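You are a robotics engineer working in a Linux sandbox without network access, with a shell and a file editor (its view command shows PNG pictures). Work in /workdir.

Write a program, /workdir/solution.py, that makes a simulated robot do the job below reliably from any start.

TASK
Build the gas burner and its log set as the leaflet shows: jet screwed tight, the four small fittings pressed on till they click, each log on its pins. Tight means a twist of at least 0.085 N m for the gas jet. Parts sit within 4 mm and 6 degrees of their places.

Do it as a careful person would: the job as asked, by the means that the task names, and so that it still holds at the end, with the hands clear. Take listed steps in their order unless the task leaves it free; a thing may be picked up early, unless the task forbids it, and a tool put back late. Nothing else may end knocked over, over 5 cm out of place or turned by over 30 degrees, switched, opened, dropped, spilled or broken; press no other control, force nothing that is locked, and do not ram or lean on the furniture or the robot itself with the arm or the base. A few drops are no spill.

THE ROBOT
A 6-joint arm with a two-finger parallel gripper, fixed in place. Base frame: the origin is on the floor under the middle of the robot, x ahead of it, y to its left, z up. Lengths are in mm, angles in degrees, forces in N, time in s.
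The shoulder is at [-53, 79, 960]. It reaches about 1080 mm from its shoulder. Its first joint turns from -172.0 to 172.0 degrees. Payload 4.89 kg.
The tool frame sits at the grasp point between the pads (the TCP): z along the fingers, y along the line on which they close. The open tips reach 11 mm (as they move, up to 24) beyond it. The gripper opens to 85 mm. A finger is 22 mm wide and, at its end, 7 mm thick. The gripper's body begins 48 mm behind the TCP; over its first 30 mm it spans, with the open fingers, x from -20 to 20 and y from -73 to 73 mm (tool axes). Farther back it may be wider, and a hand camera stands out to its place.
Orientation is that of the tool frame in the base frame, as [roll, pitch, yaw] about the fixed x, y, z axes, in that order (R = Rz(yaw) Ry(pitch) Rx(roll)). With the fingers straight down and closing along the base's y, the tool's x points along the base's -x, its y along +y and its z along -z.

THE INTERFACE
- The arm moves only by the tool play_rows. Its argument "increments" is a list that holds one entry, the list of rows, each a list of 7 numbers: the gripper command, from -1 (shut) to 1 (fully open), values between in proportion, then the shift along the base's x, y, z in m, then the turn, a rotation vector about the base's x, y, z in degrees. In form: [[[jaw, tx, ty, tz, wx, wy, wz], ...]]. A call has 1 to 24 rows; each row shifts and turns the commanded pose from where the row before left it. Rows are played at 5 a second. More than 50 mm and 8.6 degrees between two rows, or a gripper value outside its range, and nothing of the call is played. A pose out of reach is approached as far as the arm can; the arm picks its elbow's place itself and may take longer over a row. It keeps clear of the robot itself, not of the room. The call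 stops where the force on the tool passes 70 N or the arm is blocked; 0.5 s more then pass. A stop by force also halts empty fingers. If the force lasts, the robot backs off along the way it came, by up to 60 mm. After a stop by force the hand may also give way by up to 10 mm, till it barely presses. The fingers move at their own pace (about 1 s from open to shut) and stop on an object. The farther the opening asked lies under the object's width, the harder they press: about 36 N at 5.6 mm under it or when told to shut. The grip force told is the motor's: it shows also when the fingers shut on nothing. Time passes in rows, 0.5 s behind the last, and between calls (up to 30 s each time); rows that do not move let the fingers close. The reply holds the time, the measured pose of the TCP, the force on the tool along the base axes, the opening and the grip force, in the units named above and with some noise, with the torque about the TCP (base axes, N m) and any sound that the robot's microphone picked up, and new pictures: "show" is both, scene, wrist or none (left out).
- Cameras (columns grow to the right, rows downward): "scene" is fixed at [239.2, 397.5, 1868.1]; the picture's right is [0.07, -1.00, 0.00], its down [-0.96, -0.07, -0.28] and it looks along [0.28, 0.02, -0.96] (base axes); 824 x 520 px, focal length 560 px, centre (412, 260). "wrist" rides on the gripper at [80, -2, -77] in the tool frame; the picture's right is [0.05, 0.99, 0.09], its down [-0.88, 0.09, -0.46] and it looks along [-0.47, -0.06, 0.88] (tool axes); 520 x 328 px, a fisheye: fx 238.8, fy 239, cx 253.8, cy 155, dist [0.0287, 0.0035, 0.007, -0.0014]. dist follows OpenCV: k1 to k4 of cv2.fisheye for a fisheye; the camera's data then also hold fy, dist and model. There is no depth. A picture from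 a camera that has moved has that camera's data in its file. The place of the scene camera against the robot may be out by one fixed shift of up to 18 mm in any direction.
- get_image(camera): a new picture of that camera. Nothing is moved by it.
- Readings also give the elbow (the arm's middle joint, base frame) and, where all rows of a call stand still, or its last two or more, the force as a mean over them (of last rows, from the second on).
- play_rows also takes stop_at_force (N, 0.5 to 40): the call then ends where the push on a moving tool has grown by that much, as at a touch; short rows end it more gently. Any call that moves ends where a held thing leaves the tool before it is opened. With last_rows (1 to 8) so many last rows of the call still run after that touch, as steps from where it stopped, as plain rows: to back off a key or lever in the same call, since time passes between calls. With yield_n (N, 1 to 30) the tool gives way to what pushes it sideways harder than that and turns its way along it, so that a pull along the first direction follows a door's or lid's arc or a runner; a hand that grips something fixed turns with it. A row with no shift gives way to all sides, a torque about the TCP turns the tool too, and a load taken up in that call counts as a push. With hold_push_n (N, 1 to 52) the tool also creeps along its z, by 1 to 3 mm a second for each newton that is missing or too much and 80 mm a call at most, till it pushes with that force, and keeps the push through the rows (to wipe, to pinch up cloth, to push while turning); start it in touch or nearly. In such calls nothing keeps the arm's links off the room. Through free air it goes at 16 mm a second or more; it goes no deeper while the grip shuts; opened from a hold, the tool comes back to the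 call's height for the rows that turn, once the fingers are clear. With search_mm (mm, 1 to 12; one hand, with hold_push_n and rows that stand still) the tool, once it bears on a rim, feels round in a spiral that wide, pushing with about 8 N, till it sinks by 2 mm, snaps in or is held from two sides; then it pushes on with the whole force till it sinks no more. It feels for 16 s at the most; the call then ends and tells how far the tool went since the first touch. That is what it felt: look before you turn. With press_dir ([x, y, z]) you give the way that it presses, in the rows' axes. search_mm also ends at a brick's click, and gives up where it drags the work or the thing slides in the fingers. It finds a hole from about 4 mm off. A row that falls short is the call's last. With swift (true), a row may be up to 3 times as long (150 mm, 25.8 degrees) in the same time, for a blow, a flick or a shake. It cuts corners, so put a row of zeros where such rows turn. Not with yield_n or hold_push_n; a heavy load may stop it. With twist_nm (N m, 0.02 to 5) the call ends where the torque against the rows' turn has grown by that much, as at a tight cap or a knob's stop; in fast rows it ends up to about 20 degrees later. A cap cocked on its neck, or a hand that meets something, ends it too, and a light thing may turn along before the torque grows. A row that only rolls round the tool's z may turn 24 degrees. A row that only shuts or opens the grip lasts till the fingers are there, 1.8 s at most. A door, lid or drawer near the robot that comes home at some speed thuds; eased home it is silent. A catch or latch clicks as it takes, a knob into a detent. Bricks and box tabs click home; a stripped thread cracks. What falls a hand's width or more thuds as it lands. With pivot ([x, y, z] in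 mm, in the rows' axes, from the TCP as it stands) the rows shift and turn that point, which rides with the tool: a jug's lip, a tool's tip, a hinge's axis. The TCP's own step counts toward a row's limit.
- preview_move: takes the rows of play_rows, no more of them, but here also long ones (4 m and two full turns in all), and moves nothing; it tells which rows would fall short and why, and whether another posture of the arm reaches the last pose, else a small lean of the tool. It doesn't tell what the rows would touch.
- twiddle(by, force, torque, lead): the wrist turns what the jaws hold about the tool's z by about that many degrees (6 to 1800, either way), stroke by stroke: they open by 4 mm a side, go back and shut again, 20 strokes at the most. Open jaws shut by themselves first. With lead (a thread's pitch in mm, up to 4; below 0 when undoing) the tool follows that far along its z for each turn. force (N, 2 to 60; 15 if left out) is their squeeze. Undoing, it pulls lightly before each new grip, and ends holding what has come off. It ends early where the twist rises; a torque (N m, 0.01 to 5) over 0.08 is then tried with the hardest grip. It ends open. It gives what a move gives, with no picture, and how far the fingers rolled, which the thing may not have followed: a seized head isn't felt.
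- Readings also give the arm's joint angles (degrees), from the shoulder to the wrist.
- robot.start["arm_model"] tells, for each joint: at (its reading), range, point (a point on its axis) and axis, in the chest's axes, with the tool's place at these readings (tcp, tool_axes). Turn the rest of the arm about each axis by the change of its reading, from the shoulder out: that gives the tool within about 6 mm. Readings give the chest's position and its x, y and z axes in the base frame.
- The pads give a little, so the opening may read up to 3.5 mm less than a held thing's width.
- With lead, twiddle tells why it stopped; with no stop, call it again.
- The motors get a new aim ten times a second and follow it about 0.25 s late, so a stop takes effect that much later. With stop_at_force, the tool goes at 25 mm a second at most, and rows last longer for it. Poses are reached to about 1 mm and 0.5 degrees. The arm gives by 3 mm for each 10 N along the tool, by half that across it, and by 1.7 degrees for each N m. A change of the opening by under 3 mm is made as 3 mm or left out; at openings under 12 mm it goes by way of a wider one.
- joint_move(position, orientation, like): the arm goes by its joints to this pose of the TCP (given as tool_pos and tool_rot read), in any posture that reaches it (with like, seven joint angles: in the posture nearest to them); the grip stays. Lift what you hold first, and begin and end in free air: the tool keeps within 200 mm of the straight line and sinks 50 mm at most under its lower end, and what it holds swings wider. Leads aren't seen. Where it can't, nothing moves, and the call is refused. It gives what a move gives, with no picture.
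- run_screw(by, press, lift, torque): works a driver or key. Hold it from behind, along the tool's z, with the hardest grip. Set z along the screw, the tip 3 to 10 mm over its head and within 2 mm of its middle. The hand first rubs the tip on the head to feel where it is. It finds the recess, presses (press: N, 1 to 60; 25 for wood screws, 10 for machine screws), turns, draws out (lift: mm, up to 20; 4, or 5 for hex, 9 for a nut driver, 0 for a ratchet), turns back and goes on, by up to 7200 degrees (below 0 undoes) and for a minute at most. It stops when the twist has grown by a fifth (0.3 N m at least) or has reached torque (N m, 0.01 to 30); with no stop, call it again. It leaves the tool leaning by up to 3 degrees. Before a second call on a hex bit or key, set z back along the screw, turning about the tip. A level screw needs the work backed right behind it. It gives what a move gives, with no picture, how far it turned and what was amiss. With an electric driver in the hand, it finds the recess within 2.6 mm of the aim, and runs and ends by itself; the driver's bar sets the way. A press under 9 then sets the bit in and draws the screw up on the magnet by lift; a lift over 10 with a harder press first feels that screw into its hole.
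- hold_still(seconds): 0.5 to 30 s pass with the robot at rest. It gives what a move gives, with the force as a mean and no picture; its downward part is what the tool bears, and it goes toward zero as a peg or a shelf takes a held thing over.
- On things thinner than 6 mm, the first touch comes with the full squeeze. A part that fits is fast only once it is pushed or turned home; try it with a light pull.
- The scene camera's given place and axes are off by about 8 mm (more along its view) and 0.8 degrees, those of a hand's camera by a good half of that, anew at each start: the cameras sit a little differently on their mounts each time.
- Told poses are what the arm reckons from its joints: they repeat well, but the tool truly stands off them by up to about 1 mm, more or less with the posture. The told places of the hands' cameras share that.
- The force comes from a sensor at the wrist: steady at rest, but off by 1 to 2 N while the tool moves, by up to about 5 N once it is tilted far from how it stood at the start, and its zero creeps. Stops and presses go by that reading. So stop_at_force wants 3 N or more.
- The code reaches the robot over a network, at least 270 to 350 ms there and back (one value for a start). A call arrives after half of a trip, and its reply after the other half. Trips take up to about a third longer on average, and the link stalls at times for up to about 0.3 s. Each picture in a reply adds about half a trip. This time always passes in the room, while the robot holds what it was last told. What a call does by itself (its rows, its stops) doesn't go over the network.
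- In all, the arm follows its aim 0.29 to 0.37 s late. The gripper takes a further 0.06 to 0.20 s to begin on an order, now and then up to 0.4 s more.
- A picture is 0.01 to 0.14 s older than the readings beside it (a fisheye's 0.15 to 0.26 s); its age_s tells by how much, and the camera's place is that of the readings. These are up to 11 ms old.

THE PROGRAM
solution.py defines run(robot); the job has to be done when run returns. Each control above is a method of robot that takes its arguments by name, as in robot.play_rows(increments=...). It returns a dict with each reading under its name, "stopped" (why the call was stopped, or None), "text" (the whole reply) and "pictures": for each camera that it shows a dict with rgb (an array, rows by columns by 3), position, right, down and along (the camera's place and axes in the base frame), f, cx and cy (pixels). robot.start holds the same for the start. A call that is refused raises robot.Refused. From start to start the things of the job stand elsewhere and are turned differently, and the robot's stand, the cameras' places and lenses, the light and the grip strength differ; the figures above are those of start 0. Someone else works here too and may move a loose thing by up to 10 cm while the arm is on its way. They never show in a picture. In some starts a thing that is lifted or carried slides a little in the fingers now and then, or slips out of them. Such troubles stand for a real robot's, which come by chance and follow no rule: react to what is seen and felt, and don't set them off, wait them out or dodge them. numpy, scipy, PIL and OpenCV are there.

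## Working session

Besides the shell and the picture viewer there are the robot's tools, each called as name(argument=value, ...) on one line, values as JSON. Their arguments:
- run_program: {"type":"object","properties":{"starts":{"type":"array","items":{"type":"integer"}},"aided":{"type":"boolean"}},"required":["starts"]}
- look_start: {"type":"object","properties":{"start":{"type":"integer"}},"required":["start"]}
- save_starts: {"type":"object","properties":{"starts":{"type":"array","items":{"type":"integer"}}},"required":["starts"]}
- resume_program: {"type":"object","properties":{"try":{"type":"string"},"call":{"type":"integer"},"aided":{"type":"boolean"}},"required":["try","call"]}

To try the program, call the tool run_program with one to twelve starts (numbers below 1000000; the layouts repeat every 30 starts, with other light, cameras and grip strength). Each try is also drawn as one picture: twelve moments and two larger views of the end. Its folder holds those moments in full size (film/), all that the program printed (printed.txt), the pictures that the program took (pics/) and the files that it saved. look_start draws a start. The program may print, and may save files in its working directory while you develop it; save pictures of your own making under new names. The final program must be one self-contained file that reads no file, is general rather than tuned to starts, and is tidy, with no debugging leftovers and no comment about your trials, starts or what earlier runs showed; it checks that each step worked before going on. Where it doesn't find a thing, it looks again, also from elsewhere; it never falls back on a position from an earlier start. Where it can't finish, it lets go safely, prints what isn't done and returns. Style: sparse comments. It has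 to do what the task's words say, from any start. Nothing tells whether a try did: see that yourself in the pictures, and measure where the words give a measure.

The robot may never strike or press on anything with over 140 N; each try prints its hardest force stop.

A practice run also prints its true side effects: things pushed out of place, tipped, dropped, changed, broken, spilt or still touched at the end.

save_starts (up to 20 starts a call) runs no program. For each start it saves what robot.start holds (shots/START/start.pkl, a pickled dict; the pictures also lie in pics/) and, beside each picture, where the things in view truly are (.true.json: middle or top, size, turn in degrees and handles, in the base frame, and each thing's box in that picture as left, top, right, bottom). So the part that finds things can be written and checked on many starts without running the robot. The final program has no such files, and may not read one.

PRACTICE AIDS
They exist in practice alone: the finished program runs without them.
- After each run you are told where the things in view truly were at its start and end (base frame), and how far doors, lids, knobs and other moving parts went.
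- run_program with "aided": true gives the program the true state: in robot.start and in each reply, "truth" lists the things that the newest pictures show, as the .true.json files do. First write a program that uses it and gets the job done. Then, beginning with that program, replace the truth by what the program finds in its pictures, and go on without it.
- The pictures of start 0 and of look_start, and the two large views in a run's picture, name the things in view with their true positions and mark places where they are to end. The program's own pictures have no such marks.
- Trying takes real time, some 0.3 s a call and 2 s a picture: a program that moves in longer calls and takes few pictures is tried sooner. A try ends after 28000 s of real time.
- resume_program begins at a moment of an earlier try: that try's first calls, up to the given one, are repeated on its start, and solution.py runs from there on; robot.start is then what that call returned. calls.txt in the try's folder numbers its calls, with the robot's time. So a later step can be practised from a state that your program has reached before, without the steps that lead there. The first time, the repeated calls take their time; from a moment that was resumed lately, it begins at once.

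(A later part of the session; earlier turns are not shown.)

```bash
cd /workdir && cp -r dev/src dev/bak/3 && wc -l dev/src/*.py && cat dev/build.sh && cat dev/e1.py && cat dev/sum.sh
```

```text
   86 dev/src/01_geometry.py
  185 dev/src/02_models.py
  223 dev/src/03_vision.py
  222 dev/src/04_finding.py
  204 dev/src/05_arm.py
  142 dev/src/06_grasps.py
  168 dev/src/07_bench.py
  208 dev/src/08_hands.py
  132 dev/src/09_job.py
 1570 total
#!/bin/bash
# usage: build.sh [tail.py [state.pkl]] ; build.sh final
cd /workdir
if [ "$1" = final ]; then cat dev/src/*.py | grep -v '#DBG$' > solution.py; exit; fi
cat dev/src/*.py dev/dbg.py > dev/sol.py
cp dev/sol.py solution.py
if [ -n "$2" ]; then python3 -c "import base64,zlib;print('STATE = pickle.loads(zlib.decompress(base64.b64decode(%r)))'%base64.b64encode(zlib.compress(open('$2','rb').read())))" >> solution.py; else echo "STATE = None" >> solution.py; fi
[ -n "$1" ] && cat $1 >> solution.py
python3 -m py_compile solution.py
def run(robot):
    import traceback
    job = Job(Spy(robot)); arm = job.arm
    try:
        job.survey()
        snapshot(job)
        for place in PLACES:
            job.build(place)
    except Exception as e:
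        note('TROUBLE', 'END', traceback.format_exc()); print('ENDED', repr(e))
    snapshot(job)
#!/bin/bash
# short summary of runs: sum.sh 029
cd /workdir
for d in $(ls -dv runs/$1_start*); do echo "== $d"; python3 - $d <<'P'
import sys,re
o=''; ease=0
for l in open(sys.argv[1]+'/notes.txt'):
    m=re.match(r'\[(\d+) \S+ \S+\] +(.*)',l)
    if not m: continue
    c,t=m.groups(); w=t.split()
    if 'TOUCH' in t: pass
    if t.startswith('try'): ease+=1
    if t.startswith('check'):
        a=re.findall(r'\] (\d\.\d\d) ',t)[0]; o+=f" {w[1][:5]}:{a}"+(f"x{ease}" if ease>1 else ''); ease=0
    elif t.startswith('TROUBLE'): o+=f"\n   [{c} {t[8:110]}]"
    elif t.startswith('fetch'): o+=' f'
    elif t.startswith('rake '): o+=f' RAKE@{c}'
    elif t.startswith('spot'):
        a=float(re.findall(r' (\d(?:\.\d\d)?) ',t)[0])
        if a<0.55: o+=f' (spot@{c} {a})'
    elif t.startswith('last look'):
        if float(w[2])<0.55: o+=f' (last@{c} {w[2]})'
    elif t.startswith('measure'):
        a=float(re.findall(r'\] (\d\.\d\d) ',t)[0])
        if a<0.52 or int(w[1])>10: o+=f' (meas@{c} {a})'
    elif t.startswith('register'):
        if float(w[-1])<0.65: o+=f' (reg@{c} {w[-1]})'
    elif t.startswith('short'): o+=f' (short@{c})'
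    elif t.startswith('>') and 'TOUCH' not in t and 'twiddle' not in t and "'snap'" not in t: o+=f' <{c} {t[12:70]}>'
print(o)
P
done
```

```bash
cd /workdir && cat dev/src/01_geometry.py dev/src/02_models.py
```

```text
"""Builds the gas log burner: jet, burner bar, four fittings, two grate bars, five logs.

Lengths are in mm and angles in degrees; a pose is a 4 x 4 matrix in the base frame.
"""
import itertools
from collections import namedtuple
from functools import lru_cache

import cv2
import numpy as np
from scipy.spatial import ConvexHull
from scipy.spatial.transform import Rotation

norm = np.linalg.norm
UP = np.array([0.0, 0.0, 1.0])


class Trouble(Exception):
    """A step did not work."""


# ---------------------------------------------------------------- poses

def unit(v):
    v = np.asarray(v, float)
    return v / np.maximum(norm(v, axis=-1, keepdims=True), 1e-12)


def turn(vector):
    return cv2.Rodrigues(np.radians(np.asarray(vector, float)))[0]


def turn_vector(R):
    return Rotation.from_matrix(R).as_rotvec(degrees=True)


def rx(a):
    return turn((a, 0, 0))


def ry(a):
    return turn((0, a, 0))


def rz(a):
    return turn((0, 0, a))


def pose(p=(0, 0, 0), R=np.eye(3)):
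    T = np.eye(4)
    T[:3, :3], T[:3, 3] = R, p
    return T


def inverse(T):
    return np.linalg.inv(T)


def apply(T, points):
    return np.asarray(points, float) @ T[:3, :3].T + T[:3, 3]


def twist(x):
    return pose(x[:3], turn(x[3:6]))


def shifted(T, d):
    return pose(T[:3, 3] + d, T[:3, :3])


def bearing(v):
    return np.degrees(np.arctan2(v[1], v[0]))


def heading(a):
    return rz(a)[:, 0]


def angle_between(a, b):
    return np.degrees(np.arccos(np.clip(unit(a) @ unit(b), -1, 1)))


def wrap(a, period=360):
    return (a + period / 2) % period - period / 2


# ---------------------------------------------------------------- shapes of the kit

class Solid:
    """A convex piece of one material; trust tells how exact its outline is."""

    def __init__(self, tone, points, trust=1.0):
        self.tone, self.points, self.trust = tone, np.array(points, float), trust
        hull = ConvexHull(self.points)
        self.faces = self.points[hull.simplices]
        distinct = np.unique(np.round(hull.equations, 4), axis=0, return_index=True)[1]
        self.planes = hull.equations[distinct]
        self.box = np.array([self.points.min(0), self.points.max(0)])
        self.middle = self.box.mean(0)
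        self.radius = norm(self.points - self.middle, axis=1).max()


class Shape:
    def __init__(self, *solids):
        self.solids, self.bulk = solids, [s for s in solids if s.tone != 'hole']
        self.points = np.vstack([s.points for s in self.bulk])
        self.box = np.array([self.points.min(0), self.points.max(0)])
        self.middle = self.box.mean(0)
        self.radius = norm(self.points - self.middle, axis=1).max()
        self.boxes = np.array([s.box for s in self.bulk])
        self.tone, self._skin = solids[0].tone, None

    def core(self):
        """The solids of the main material."""
        return Shape(*[s for s in self.solids if s.tone == self.tone])

    def holds(self, points):
        return np.any([(points @ s.planes[:, :3].T + s.planes[:, 3]).max(-1) < 0 for s in self.bulk], axis=0)

    def skin(self):
        """Points all over the surface."""
        if self._skin is None:
            step = 3.0 if self.radius < 200 else 8.0
            points = []
            for a, b, c in np.vstack([s.faces for s in self.bulk]):
                n = int(max(norm(a - b), norm(b - c), norm(c - a)) / step) + 1
                i, j = np.nonzero(np.add.outer(np.arange(n + 1), np.arange(n + 1)) <= n)
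                points.append(a + np.outer(i / n, b - a) + np.outer(j / n, c - a))
            points = np.vstack(points)
            self._skin = points[np.unique(np.floor(points / step), axis=0, return_index=True)[1]]
        return self._skin


def block(tone, xs, ys, zs, trust=1.0):
    return Solid(tone, list(itertools.product(xs, ys, zs)), trust)


def bevelled(tone, xs, ys, zs, bevel, trust=1.0):
    points = np.array(list(itertools.product(xs, ys, zs)))
    inward = bevel * np.sign(points.mean(0) - points)
    return Solid(tone, np.vstack([points + inward * (1 - axis) for axis in np.eye(3)]), trust)


def lathe(tone, profile, at=(0, 0), sides=24, trust=1.0):
    angles = (np.arange(sides) + 0.5) * 2 * np.pi / sides
    return Solid(tone, [(at[0] + r * np.cos(a), at[1] + r * np.sin(a), z)
                        for r, z in profile for a in angles], trust)


def rod(tone, r, low, high, at=(0, 0), sides=24):
    return lathe(tone, [(r, low), (r, high)], at, sides)


def pin(low, high, at, tone='pin'):
    return lathe(tone, [(3.5, low), (3.5, high - 2.5), (2.3, high)], at, 16)


def log_shape(tone, half, r, axis, top, hole, pins=()):
    angles = np.arange(32) * np.pi / 16
    body = Solid(tone, [(x, r * np.cos(a), np.clip(axis + min(r, 21.4) * np.sin(a), 0, top))
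                        for x in (-half, half) for a in angles], 0.1)
    holes = [rod('hole', 4.15, top - 1, top + 0.1, (x, 0)) for x in (-hole, hole)]
    return Shape(body, *holes, *[pin(top, top + 15, (x, 0)) for x in pins])


def grate_shape():
    solids = [block('iron', (-76.6, 76.6), (-8.7, 8.7), (45.5, 55))]
    for s in (-1, 1):
        solids += [block('iron', (s * 59.3, s * 76.7), (-8.5, 8.5), (5.6, 45.5)),
                   block('iron', (s * 59.3, s * 76.7), (-15.6, 15.6), (0, 5.6)),
                   pin(55, 77.5, (s * 45, 0))]
    return Shape(*solids)


def bar_shape():
    ports = [rod('hole', 0.85, 22.1, 22.25, (x, y), 8) for x in range(-99, 100, 6) for y in (-4.5, 4.5)]
    return Shape(block('shine', (-107.5, 112.5), (-12.3, 12.3), (21.2, 22.2), 0.4),
                 lathe('shine', [(14, 20.6), (10, 22.2)], (-122, 0), trust=0.4),
                 bevelled('steel', (-107.5, 112.9), (-12.7, 12.7), (4.2, 21.8), 1, 0.1),
                 lathe('steel', [(14.5, 0), (14.5, 20.4)], (-122, 0), trust=0.1),
                 block('pin', (112.9, 130.8), (-8.9, 8.9), (11, 12)),
                 block('steel', (112.9, 130.8), (-8.9, 8.9), (4, 11), 0.1),
                 rod('hole', 3.7, 11.5, 12.1, (122, 0)), *ports)


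DECK = 16.0
SPINE = 17.5
STUDS = {'pilot hood': -85, 'spark electrode': -40, 'flame sensor': 5, 'igniter button': 110}
STUD_ROW = -86.4


def pan_shape():
    solids = [bevelled('pan', (-154.8, 154.8), (-107.25, 107.25), (4, DECK), 1),
              block('pan', (-90, 90), (-50, 50), (0, 4)),
              block('label', (29.9, 82.1), (-92, -80.8), (DECK, DECK + 0.3)),
              rod('brass', 12, DECK, 22.2, (-122, SPINE), 6),
              rod('brass', 3.4, 22.2, 30, (-122, SPINE), 12),
              rod('pin', 7.9, DECK, 38, (122, SPINE)),
              rod('pin', 2.8, 38, 50, (122, SPINE), 12)]
    for x in STUDS.values():
        solids += [rod('brass', 10.4, DECK, 20.2, (x, STUD_ROW)),
                   pin(20.2, 30, (x, STUD_ROW), 'brass')]
    for x, y in itertools.product((-80, 80), (-68, 68)):
        solids.append(rod('pin', 2.8, DECK, 30, (x, SPINE + y), 12))
    return Shape(*solids)


SHAPES = {
    'burner pan': pan_shape(),
    'leaflet': Shape(block('card', (-210, 210), (4, 193), (0, 3)),
                     Solid('paper', [(x, y, z) for x in (-210, 210)
                                     for y, z in ((0, 0), (135, 265), (138, 263), (4, 0))])),
    'wooden rest': Shape(block('wood', (-62, 62), (-8, 8), (0, 6)),
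                         *[block('wood', (s * 62, s * 78), (-25, 25), (0, 8)) for s in (-1, 1)]),
    'gas jet': Shape(rod('brass', 10.3, 0, 12.2, sides=6),
                     lathe('brass', [(6, 12.2), (6, 16), (2.8, 19)])),
    'burner bar': bar_shape(),
    'pilot hood': Shape(lathe('brass', [(8.3, 0), (8.3, 15.3), (5, 19.2)]),
                        rod('brass', 4.9, 19.2, 27.8),
                        lathe('brass', [(8.8, 27.8), (8.8, 30.4), (2.5, 36)])),
    'spark electrode': Shape(lathe('white', [(8.4, 0), (8.4, 18), (5.4, 28.6)]),
                             rod('pin', 1.1, 28.6, 40, sides=8)),
    'flame sensor': Shape(lathe('copper', [(8.3, 0), (8.3, 14.7), (4.2, 17.7)]),
                          lathe('copper', [(4.2, 17.7), (4.2, 36), (1.8, 44)])),
    'igniter button': Shape(lathe('red', [(11.8, 0), (11.8, 18.2), (9.3, 21.2)])),
    'grate bar': grate_shape(),
    'oak log': log_shape('oak', 139.7, 23, 14.6, 34.2, 80, (-100, 0, 100)),
    'ash log': log_shape('ash', 114.8, 20, 15, 34.2, 80, (-58, 0, 58)),
    'birch log': log_shape('white', 74.6, 14.3, 10.8, 24.2, 49.7),
    'charred log': log_shape('iron', 69.8, 14.4, 10.8, 24.2, 45),
}


class Thing:
    def __init__(self, name, T):
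        self.name, self.shape, self.T = name, SHAPES[name], T

    def middle(self):
        return apply(self.T, self.shape.middle)

    def spin(self, angle):
        centre = apply(self.T, self.shape.core().middle)
        self.T = pose(centre, rz(angle)) @ pose(-centre) @ self.T


# ---------------------------------------------------------------- shape of the hand

def tip_reach(width):
    """How far the fingertips reach beyond the TCP."""
    return np.sqrt(57.5 ** 2 - (width / 2 - 5.6) ** 2) - 33


@lru_cache(None)
def hand_boxes(width):
    """Low and high corners of the boxes that fill the hand: four for the fingertips, the camera's last."""
    z, h = tip_reach(width), width / 2
    boxes = []
    for half, inner, outer, back, front in ((11, h, h + 7.5, z - 38, z), (9, h + 7.5, h + 12.5, z - 38, z - 6),
                                            (14, h + 1, h + 32, z - 62, z - 38),
                                            (20, min(h + 1, 8), max(h + 32, 68), -88, z - 62)):
        boxes += [((-half, s * inner, back), (half, s * outer, front)) for s in (-1, 1)]
    boxes += [((-20, -45, -106), (20, 45, -62)), ((-40, -40, -290), (40, 40, -104)),
              ((-60, -21, -125), (-20, 21, -85)), ((40, -20, -132), (102, 20, -82))]
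    return np.sort(np.array(boxes, float), axis=1)


@lru_cache(None)
def hand_shape(width):
    return Shape(*[block('hand', *(box + [[-0.8], [0.8]]).T) for box in hand_boxes(width)[:-1]])
```

```bash
cd /workdir && cat dev/src/03_vision.py dev/src/04_finding.py
```

```text
# ---------------------------------------------------------------- pictures and outline fitting

class View:
    """A picture, its camera, and the hand as it stood when it was taken."""

    def __init__(self, picture, tool=None, width=85):
        self.rgb = picture['rgb']
        U, _, Vt = np.linalg.svd(np.array([picture['right'], picture['down'], picture['along']]).T)
        self.told = self.T = pose(picture['position'], U @ Vt)
        self.f = np.array([picture['f'], picture.get('fy', picture['f'])])
        self.c = np.array([picture['cx'], picture['cy']])
        self.k = picture['dist'] if picture.get('model') == 'fisheye' else None
        self.tool = tool
        self.hand = [] if tool is None else [(hand_shape(round(width)), tool)]
        r, g, b = cv2.split(self.rgb.astype(np.float32))
        self.channels = cv2.GaussianBlur(np.dstack([(r + g + b) / 3, 1.2 * (r - g), (r + g) / 2 - b]),
                                         (0, 0), 0.5)
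        r, g, b = cv2.split(np.log(cv2.GaussianBlur(self.rgb.astype(np.float32), (0, 0), 0.7) + 12))
        self.shades = np.dstack([(r + g + b) / 3, r - g, g - b])
        self.chances, self.covers = {}, {}

    def again(self, mount):
        """The same picture, with a better value for the camera's error."""
        self.T, self.covers = self.told @ mount, {}
        return self

    def bulge(self, angle):
        a = angle * angle
        return 1 + a * (self.k[0] + a * (self.k[1] + a * (self.k[2] + a * self.k[3])))

    def pixels(self, local):
        if self.k is None:
            return local[..., :2] / np.maximum(local[..., 2:], 1e-3) * self.f + self.c
        r = np.hypot(local[..., 0], local[..., 1]) + 1e-9
        angle = np.minimum(np.arctan2(r, local[..., 2]), 1.5)
        return local[..., :2] * (angle * self.bulge(angle) / r)[..., None] * self.f + self.c

    def project(self, points):
        return self.pixels(apply(inverse(self.T), points))

    def rays(self, uv):
        m = (np.asarray(uv, float) - self.c) / self.f
        if self.k is None:
            return unit(np.concatenate([m, np.ones_like(m[..., :1])], -1)) @ self.T[:3, :3].T
        r = angle = norm(m, axis=-1, keepdims=True) + 1e-9
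        for _ in range(6):
            angle = r / self.bulge(angle)
        return np.concatenate([m * np.sin(angle) / r, np.cos(angle)], -1) @ self.T[:3, :3].T

    def inside(self, uv, margin=5):
        rows, cols = self.rgb.shape[:2]
        ok = (uv >= margin).all(-1) & (uv[..., 0] < cols - 1 - margin) & (uv[..., 1] < rows - 1 - margin)
        if self.k is not None:
            ok &= norm(uv - (cols / 2, rows / 2), axis=-1) < 0.52 * cols
        return ok

    def mask(self, scene=()):
        """One where neither the hand nor the scene is in the picture, at half size."""
        if not self.covers:
            rows, cols = self.rgb.shape[:2]
            uv = np.dstack(np.meshgrid(np.arange(0, cols, 2), np.arange(0, rows, 2)))
            self.covers = {'frame': self.inside(uv, 3), 'rays': self.rays(uv).reshape(-1, 3) @ self.T[:3, :3]}
        free = self.covers['frame'].copy()
        for shape, T in (*self.hand, *scene):
            key = shape, T.tobytes()
            if key not in self.covers:
                self.covers[key] = cast([(shape, inverse(self.T) @ T)], np.zeros(3), self.covers['rays']) < 0
            free &= self.covers[key].reshape(free.shape)
        return np.float32(free)

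    def shades_at(self, points):
        uv = self.project(points)
        return sample(self.shades, uv[None])[0][sample(self.mask(), uv[None] / 2)[0] > 0.99]


def sample(image, uv, mode=cv2.INTER_LINEAR):
    uv = np.asarray(uv, np.float32)
    return cv2.remap(image, uv[..., 0], uv[..., 1], mode, borderMode=cv2.BORDER_REPLICATE)


def passes(rays, centre, radius):
    along = rays @ centre
    return (centre @ centre - along ** 2 < radius ** 2) & (along > -radius)


def cast(scene, origin, rays):
    """Index of the first solid that each ray meets, or -1."""
    nearest, first, k = np.full(len(rays), np.inf), np.full(len(rays), -1), 0
    for shape, T in scene:
        o = (origin - T[:3, 3]) @ T[:3, :3]
        near = np.nonzero(passes(rays, apply(T, shape.middle) - origin, shape.radius))[0]
        d = rays[near] @ T[:3, :3]
        for solid in shape.solids:
            close = passes(d, solid.middle - o, solid.radius) if len(near) else near
            if close.any():
                i, slope = near[close], d[close] @ solid.planes[:, :3].T
                t = -(solid.planes[:, :3] @ o + solid.planes[:, 3]) / np.where(slope == 0, 1e-9, slope)
                enter = np.where(slope < 0, t, -np.inf).max(1)
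                leave = np.where(slope >= 0, t, np.inf).min(1)
                hit = (enter < leave) & (enter > 0) & (enter < nearest[i])
                nearest[i[hit]], first[i[hit]] = enter[hit], k
            k += 1
    return first


def outline(view, shape, T, others=()):
    """Visible outline of a shape: points in its own frame, their pixels, outward normals and solids."""
    eye = apply(inverse(T), view.T[:3, 3])
    rows = [np.zeros((0, 7))]
    for k, solid in enumerate(shape.solids):
        if solid.radius * view.f[0] < 1.9 * norm(solid.middle - eye):
            continue
        d = unit(solid.points - eye)
        ahead = unit(d.mean(0))
        if (d @ ahead).min() < 0.05:
            continue
        side = unit(np.cross(ahead, (0.3, 0.5, 0.81)))
        flat = np.c_[d @ side, d @ np.cross(ahead, side)] / (d @ ahead)[:, None]
        i = cv2.convexHull(np.float32(flat * 1000), returnPoints=False)[:, 0]
        j = np.roll(i, -1)
        length = norm(d[i] - d[j], axis=1) * view.f[0] + 1e-9
        ends = np.r_[0, np.cumsum(length)]
        step = 1.5 if ends[-1] < 300 else 4.0
        at = np.arange(step / 2, ends[-1], step)
        e = np.searchsorted(ends, at, side='right') - 1
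        a, b = solid.points[i[e]], solid.points[j[e]]
        t = (at - ends[e]) / length[e]
        wa, wb = (1 - t) * norm(b - eye, axis=1), t * norm(a - eye, axis=1)
        out = unit(np.cross(a - eye, b - eye))
        out *= -np.sign(out @ ahead)[:, None]
        rows.append(np.c_[a + (b - a) * (wb / (wa + wb))[:, None], out, np.full(len(e), k)])
    rows = np.vstack(rows)
    points, out, origin = apply(T, rows[:, :3]), rows[:, 3:6] @ T[:3, :3].T, view.T[:3, 3]
    uv, rays = view.project(points), unit(points - origin)
    scene = [(shape, T), *others, *view.hand]
    tones = np.array([s.tone for part, _ in scene for s in part.solids] + ['table'])
    inner = cast(scene, origin, unit(rays - out * 0.5 / view.f[0]))
    outer = cast(scene, origin, unit(rays + out / view.f[0]))
    ok = view.inside(uv) & (inner == rows[:, 6]) & (tones[inner] != tones[outer]) & (tones[outer] != 'hand')
    normals = unit(view.project(points + 0.1 * out) - uv)
    return rows[ok, :3], uv[ok], normals[ok], [shape.solids[k] for k in inner[ok]]


def find_edges(view, uv, normals, hole, reach):
    """Offset along each normal of the likeliest edge, and its contrast."""
    steps = np.arange(-reach - 1.5, reach + 1.6, 0.5)
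    profile = sample(view.channels, uv[:, None] + normals[:, None] * steps[:, None], cv2.INTER_CUBIC)
    change = profile[:, 3:] - profile[:, :-3]
    contrast = norm(change, axis=2)
    contrast[hole] = np.maximum(change[hole, :, 0], 0) * 60 / (profile[hole, :, 0].max(1, keepdims=True) + 10)
    at = (steps[3:] + steps[:-3]) / 2
    mid = contrast[:, 1:-1]
    worth = mid * (mid >= contrast[:, :-2]) * (mid > contrast[:, 2:]) * np.exp(-0.6 * (at[1:-1] / reach) ** 2)
    row, j = np.arange(len(uv)), worth.argmax(1) + 1
    a, b, c = contrast[row, j - 1], contrast[row, j], contrast[row, j + 1]
    found = worth.max(1) > 0
    offset = at[j] + 0.25 * (a - c) / np.minimum(a - 2 * b + c, -1e-6)
    return np.where(found, offset, reach), np.where(found, b, 0)


def fit_outline(place, spread, shape, views, others=(), reaches=(5, 3, 2, 1.5)):
    """Adjusts parameters x until the shape's outline lies on the edges in the pictures.

    place(x, view) gives the camera's and the shape's pose; spread tells how far x may stray from zero.
    Returns x and the share of the outline that lies on an edge.
    """
    spread = np.array(spread, float)
    x, agree = np.zeros(len(spread)), 0.0
    for reach in reaches:
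        marks = []
        for view in views:
            view.T, T = place(x, view)
            points, uv, normals, solids = outline(view, shape, T, others)
            if len(points):
                offset, contrast = find_edges(view, uv, normals, np.array([s.tone == 'hole' for s in solids]), reach)
                marks.append((view, points, uv + normals * offset[:, None], normals,
                              np.clip((contrast - 4) / 25, 0, 1), [s.trust for s in solids]))
        if not marks:
            return x, 0.0

        def misses(y):
            out = []
            for view, points, target, normals, *_ in marks:
                camera, T = place(y, view)
                out.append(((view.pixels(apply(inverse(camera) @ T, points)) - target) * normals).sum(1))
            return np.concatenate(out)

        weight, trust = [np.concatenate([m[k] for m in marks]) for k in (4, 5)]
        miss = misses(x)
        slope = np.array([misses(x + 0.01 * e) - miss for e in np.eye(len(x))]).T / 0.01
        step = np.zeros(len(x))
        for scale in np.geomspace(reach / 2, max(0.35, reach / 6), 8):
            w = weight * trust ** min(1, 2 / reach) / (1 + ((miss + slope @ step) / scale) ** 2)
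            step = -np.linalg.solve(slope.T @ (slope * w[:, None]) + np.diag(spread ** -2),
                                    slope.T @ (w * miss) + x / spread ** 2)
        x = x + step
        agree = np.average((abs(miss + slope @ step) * trust ** 0.4 < 0.8) & (weight > 0.15), weights=trust)
    return x, agree


def fit_pose(shape, T, views, spread, others=(), axes=np.eye(3), reaches=(5, 3, 2, 1.5), about=None, starts=()):
    """Refines a pose, also from other starts; spread limits its shifts and turns along the given axes."""
    frame = pose(apply(T, shape.middle) if about is None else about, axes)
    best = T, -1.0
    for start in (np.zeros(6), *starts):
        local = twist(start) @ inverse(frame) @ T
        x, agree = fit_outline(lambda y, view: (view.T, frame @ twist(y) @ local),
                               spread, shape, views, others, reaches)
        if agree > best[1] + 0.05:
            best = frame @ twist(x) @ local, agree
    return best


def calibrate(pan, views, mount, others=(), reaches=(9, 7, 5, 4, 3, 2, 1.5, 1.5)):
    """Finds the pan's pose together with the error of the hand camera's told place."""
    def place(x, view):
        return view.told @ mount @ twist(x[4:]), pan @ pose(x[:3], rz(x[3]))

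    x, agree = fit_outline(place, [20, 20, 20, 5, 4, 4, 7, 0.6, 0.6, 0.6],
                           SHAPES['burner pan'], views, others, reaches)
    return pan @ pose(x[:3], rz(x[3])), mount @ twist(x[4:]), agree


# ---------------------------------------------------------------- finding things

# Mean and spread of log brightness against the table, and of log red/green and green/blue against the pan.
TONES = {
    'white': ((0.28, 0.03, 0.07), (0.22, 0.03, 0.04)),
    'shine': ((0.06, 0.01, 0.04), (0.22, 0.025, 0.035)),
    'paper': ((-0.05, 0.03, 0.08), (0.35, 0.03, 0.045)),
    'ash': ((-0.40, 0.07, 0.09), (0.25, 0.035, 0.045)),
    'pan': ((-0.55, 0.0, 0.0), (0.17, 0.02, 0.025)),
    'iron': ((-1.0, 0.04, 0.05), (0.22, 0.04, 0.06)),
    'oak': ((-0.79, 0.27, 0.30), (0.24, 0.05, 0.10)),
    'wood': ((-0.15, 0.23, 0.30), (0.22, 0.05, 0.11)),
    'brass': ((-0.50, 0.26, 0.72), (0.36, 0.08, 0.22)),
    'copper': ((-0.59, 0.55, 0.57), (0.34, 0.12, 0.22)),
    'red': ((-0.59, 0.96, 0.09), (0.25, 0.16, 0.20)),
}


class Palette:
    """Tells the kit's materials from the table, in the light and colour cast of this camera."""

    def __init__(self, pan, views):
        around = np.stack(np.meshgrid(np.arange(-190, 191, 5.0), np.arange(-140, 141, 5.0), [DECK]), -1)
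        beyond = np.maximum(abs(around[..., 0]) - 155, abs(around[..., 1]) - 107)
        deck, table = [np.median(np.vstack([v.shades_at(apply(pan, around[zone])) for v in views]), axis=0)
                       for zone in (beyond < -10, beyond > 20)]
        self.neutral, self.table = deck * (0, 1, 1), (table - deck) * (0, 1, 1)
        self.level = table[0]

    def chance(self, view, tone):
        """Per pixel, how likely it shows this material (or the table)."""
        if not view.chances:
            shades = view.shades - np.float32(self.neutral)
            plain = shades[::2, ::2][view.mask() > 0]
            plain = plain[(abs(plain[:, 1:] - self.table[1:]) < (0.035, 0.05)).all(1), 0]
            shades[..., 0] -= np.percentile(plain, 60) if len(plain) > 800 else self.level

            def density(mean, spread):
                d = ((shades - np.float32(mean)) / np.float32(spread)) ** 2 @ np.ones(3, np.float32)
                return (1 + d / 12) ** -7.5 / np.float32(np.prod(spread))

            table = density(self.table, (0.15, 0.02, 0.032)) \
                + 0.1 * density(self.table - (0.35, 0, 0), (0.2, 0.028, 0.05))
            kinds = {name: 0.3 * density(*TONES[name]) for name in TONES}
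            kit = sum(kinds.values())
            view.chances = {name: np.float16(own / (0.9 * own + 0.1 * kit + table + 0.5)) for name, own in kinds.items()}
            view.chances['table'] = np.float16(table / (table + kit + 0.5))
        return np.float32(view.chances[tone])


class Chart:
    """A level grid over a convex area, onto which pictures are laid."""

    def __init__(self, area, step, margin=0):
        low, high = area.min(0) - margin, area.max(0) + margin + step
        self.xy = np.dstack(np.meshgrid(np.arange(low[0], high[0], step), np.arange(low[1], high[1], step)))
        self.within = cv2.fillConvexPoly(np.zeros(self.xy.shape[:2], np.uint8), np.int32((area - low) / step), 1) > 0
        self.step = step

    def lay(self, views, images, masks, height):
        """The mean of the images on the plane at this height; zero where none sees it."""
        rows, cols = self.within.shape
        coarse = np.dstack(np.meshgrid(np.arange(-2.5, cols + 6, 4), np.arange(-2.5, rows + 6, 4)))
        points = np.dstack([self.xy[0, 0] + coarse * self.step, np.full(coarse.shape[:2], height)])
        total, weights = 0, 0.02
        for view, image, mask in zip(views, images, masks):
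            found = np.dstack([view.project(points), unit(points - view.T[:3, 3])[..., 2] ** 4])
            found = cv2.resize(np.float32(found), None, fx=4, fy=4)[4:4 + rows, 4:4 + cols]
            weight = sample(mask, found[..., :2] / 2) * found[..., 2]
            total = total + np.atleast_3d(sample(image, found[..., :2])) * weight[..., None]
            weights = weights + weight
        return total / weights[..., None]

    def peaks(self, score, count, apart):
        score = np.where(self.within, score, -9)
        for _ in range(count):
            at = np.unravel_index(score.argmax(), score.shape)
            yield at, score[at]
            score[norm(self.xy - self.xy[at], axis=2) < apart] = -9


def disc(centre, radius):
    return np.array([centre[:2] + radius * heading(a)[:2] for a in range(0, 360, 30)])


def resting(name, R):
    """The pose of a part that is turned by R, lies on the plane z = 0 and has its middle over the origin."""
    shape = SHAPES[name]
    return pose([*-(R @ shape.middle)[:2], -(shape.points @ R.T)[:, 2].min()], R)


LIES = {
    'gas jet': [np.eye(3), ry(90)],
    'igniter button': [np.eye(3), ry(90), ry(180)],
    'pilot hood': [ry(89), np.eye(3)],
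    'spark electrode': [ry(90), np.eye(3)],
    'flame sensor': [ry(101), np.eye(3)],
}


@lru_cache(None)
def stencils(name, way, step):
    """Height of a part's widest section, and for each yaw that section and the rim round it."""
    shape, lie = SHAPES[name].core(), resting(name, LIES.get(name, [np.eye(3)])[way])
    n = int((norm(apply(lie, shape.points)[:, :2], axis=1).max() * 1.12 + 12) / step)
    grid = np.dstack(np.meshgrid(*[np.arange(-n, n + 1) * step] * 2))

    def section(T, height):
        return shape.holds(apply(inverse(T), np.dstack([grid, np.full(grid.shape[:2], height)])))

    heights = np.arange(1.5, 54, 2)
    areas = np.array([section(lie, h).sum() for h in heights])
    height = heights[areas > 0.98 * areas.max()].mean()
    upright = abs(lie[2, 2]) > 0.9
    span = 360 if name in LIES or name == 'burner bar' else 180
    if name in LIES and upright:
        span = 1
    out = []
    for yaw in np.arange(0, span, 15 if name in LIES else 5):
        inside = section(pose(R=rz(yaw)) @ lie, height)
        away = cv2.distanceTransform(np.uint8(~inside), cv2.DIST_L2, 5) * step
        depth = cv2.distanceTransform(np.uint8(inside), cv2.DIST_L2, 5).max() * step
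        rim = (away > 3 + 0.06 * depth) & (away < 10 + 0.2 * depth)
        out.append((pose(R=rz(yaw)) @ lie, np.float32(inside / inside.sum()), np.float32(rim / rim.sum())))
    return height, out


def match(chart, name, way, floor, layer):
    """Candidate poses of a part; layer(height) tells where it looks like the part and like its surroundings."""
    height, turns = stencils(name, way, chart.step)
    like, unlike = cv2.split(layer(floor + height))
    best, which = np.full(like.shape, -9, np.float32), np.zeros(like.shape, int)
    for k, (_, inside, rim) in enumerate(turns):
        score = cv2.filter2D(like, -1, inside, borderType=0) + cv2.filter2D(unlike, -1, rim, borderType=0)
        which[score > best] = k
        best = np.maximum(best, score)
    for at, score in chart.peaks(best, 3, max(12, 0.3 * SHAPES[name].radius)):
        yield shifted(turns[which[at]][0], [*chart.xy[at], floor]), score


def find_pan(views, centre):
    """The pan's pose and the camera's error, from a dark grey oblong on a light, warm ground."""
    chart, images = Chart(disc(centre, 450), 6, 150), []
    for view in views:
        warm = view.shades @ np.float32([1, 1.5, 1.5])
        warm = np.clip(warm - np.percentile(warm[::2, ::2][view.mask() > 0], 70), -1, 0)
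        images.append(np.dstack([-warm, warm]))
    masks = [v.mask() for v in views]
    found = []
    for T, _ in match(chart, 'burner pan', 0, centre[2], lambda z: chart.lay(views, images, masks, z)):
        for flip in (0, 180):
            found.append(calibrate(T @ pose(R=rz(flip)), views, np.eye(4)))
    return max(found, key=lambda f: f[2])


class Table:
    """The table top's height and outline, and the wall along its far edge."""

    def __init__(self, pan, views, palette):
        self.height, chart = pan[2, 3], Chart(disc(pan[:3, 3], 950), 5)
        bare = chart.lay(views, [palette.chance(v, 'table') for v in views], [v.mask() for v in views], self.height)
        solid = cv2.morphologyEx(np.uint8(bare[..., 0] > 0.7), cv2.MORPH_OPEN, np.ones((5, 5)))
        _, labels, stats, _ = cv2.connectedComponentsWithStats(cv2.dilate(solid, np.ones((9, 9))))
        top = (labels == 1 + stats[1:, 4].argmax()) & (solid > 0)
        self.area = cv2.convexHull(np.float32(chart.xy[top]))[:, 0]
        a, b, c, _ = cv2.boxPoints(cv2.minAreaRect(self.area))
        back = unit(min(a - b, c - b, key=norm))
        back *= np.sign(back @ ((a + c) / 2 - SHOULDER[:2]))
        self.wall = np.r_[back, 0], (self.area @ back).max()

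    def inset(self, thing):
        points = apply(thing.T, list(itertools.product(*thing.shape.box.T)))
        return min(cv2.pointPolygonTest(self.area, (float(x), float(y)), True) for x, y, _ in points)


def find_leaflet(pan, views, palette, table):
    """The leaflet, from the large patch that it hides of the table top."""
    chart = Chart(table.area, 5, 60)
    images = [1 - 2 * palette.chance(v, 'table') for v in views]
    hidden = chart.lay(views, images, [v.mask([(pan.shape, pan.T)]) for v in views], table.height)[..., 0]
    hidden, found = hidden * chart.within, []
    for T, _ in match(chart, 'leaflet', 0, table.height, lambda z: np.dstack([hidden, -hidden])):
        thing = Thing('leaflet', T)
        if T[:3, 1] @ (thing.middle() - SHOULDER) < 0:
            thing.spin(180)
        found.append((thing, settle(thing, views, (), 20, (9, 6, 4, 3, 2, 1.5))))
    return max(found, key=lambda f: f[1])


def settle(thing, views, others=(), spread=6.0, reaches=(4, 3, 2, 1.5), shifts=()):
    """Refines the pose of a thing that lies still; returns the share of its outline that agrees."""
    tipping = (3, 4, 1.5) if thing.name == 'burner bar' and len(views) > 1 else (0.05, 0.05, 0.05)
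    thing.T, agree = fit_pose(thing.shape, thing.T, views, (spread, spread, *tipping, 10), others,
                              rz(bearing(thing.T[:3, 0])), reaches, starts=[(d, 0, 0, 0, 0, 0) for d in shifts])
    return agree


def find(name, views, palette, floor, area, known, ways=(0,)):
    """The likeliest place of a part among what the known things leave uncovered, and its worth."""
    shape, others = SHAPES[name], [(t.shape, t.T) for t in known]
    chart = Chart(area, 2 if name in LIES else 3.5, shape.radius)
    floor += 2 * (name == 'burner bar')
    masks, images = [v.mask(others) for v in views], []
    for view in views:
        own, table = palette.chance(view, shape.tone), palette.chance(view, 'table')
        images.append(np.dstack([own - table, 0.5 * table - own]))
    reaches = (4, 3, 2, 1.5) if name in LIES else (7, 5, 3, 2, 1.5)
    shifts = () if name in LIES or len(views) > 5 else (-5, 5, -10, 10, -16, 16)
    best = None, 0
    for way in ways:
        for T, score in match(chart, name, way, floor, lambda z: chart.lay(views, images, masks, z)):
            if score < max(0.2, best[1]):
                break
            ended = name == 'burner bar' or abs(T[2, 2]) < 0.9
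            for angle in (0, 180) if ended else (0, 20, 40) if name == 'gas jet' else (0,):
                thing = Thing(name, T)
                thing.spin(angle)
                worth = score * settle(thing, views, others, 6, reaches, shifts)
                best = max(best, (thing, worth), key=lambda b: b[1])
    return best
```

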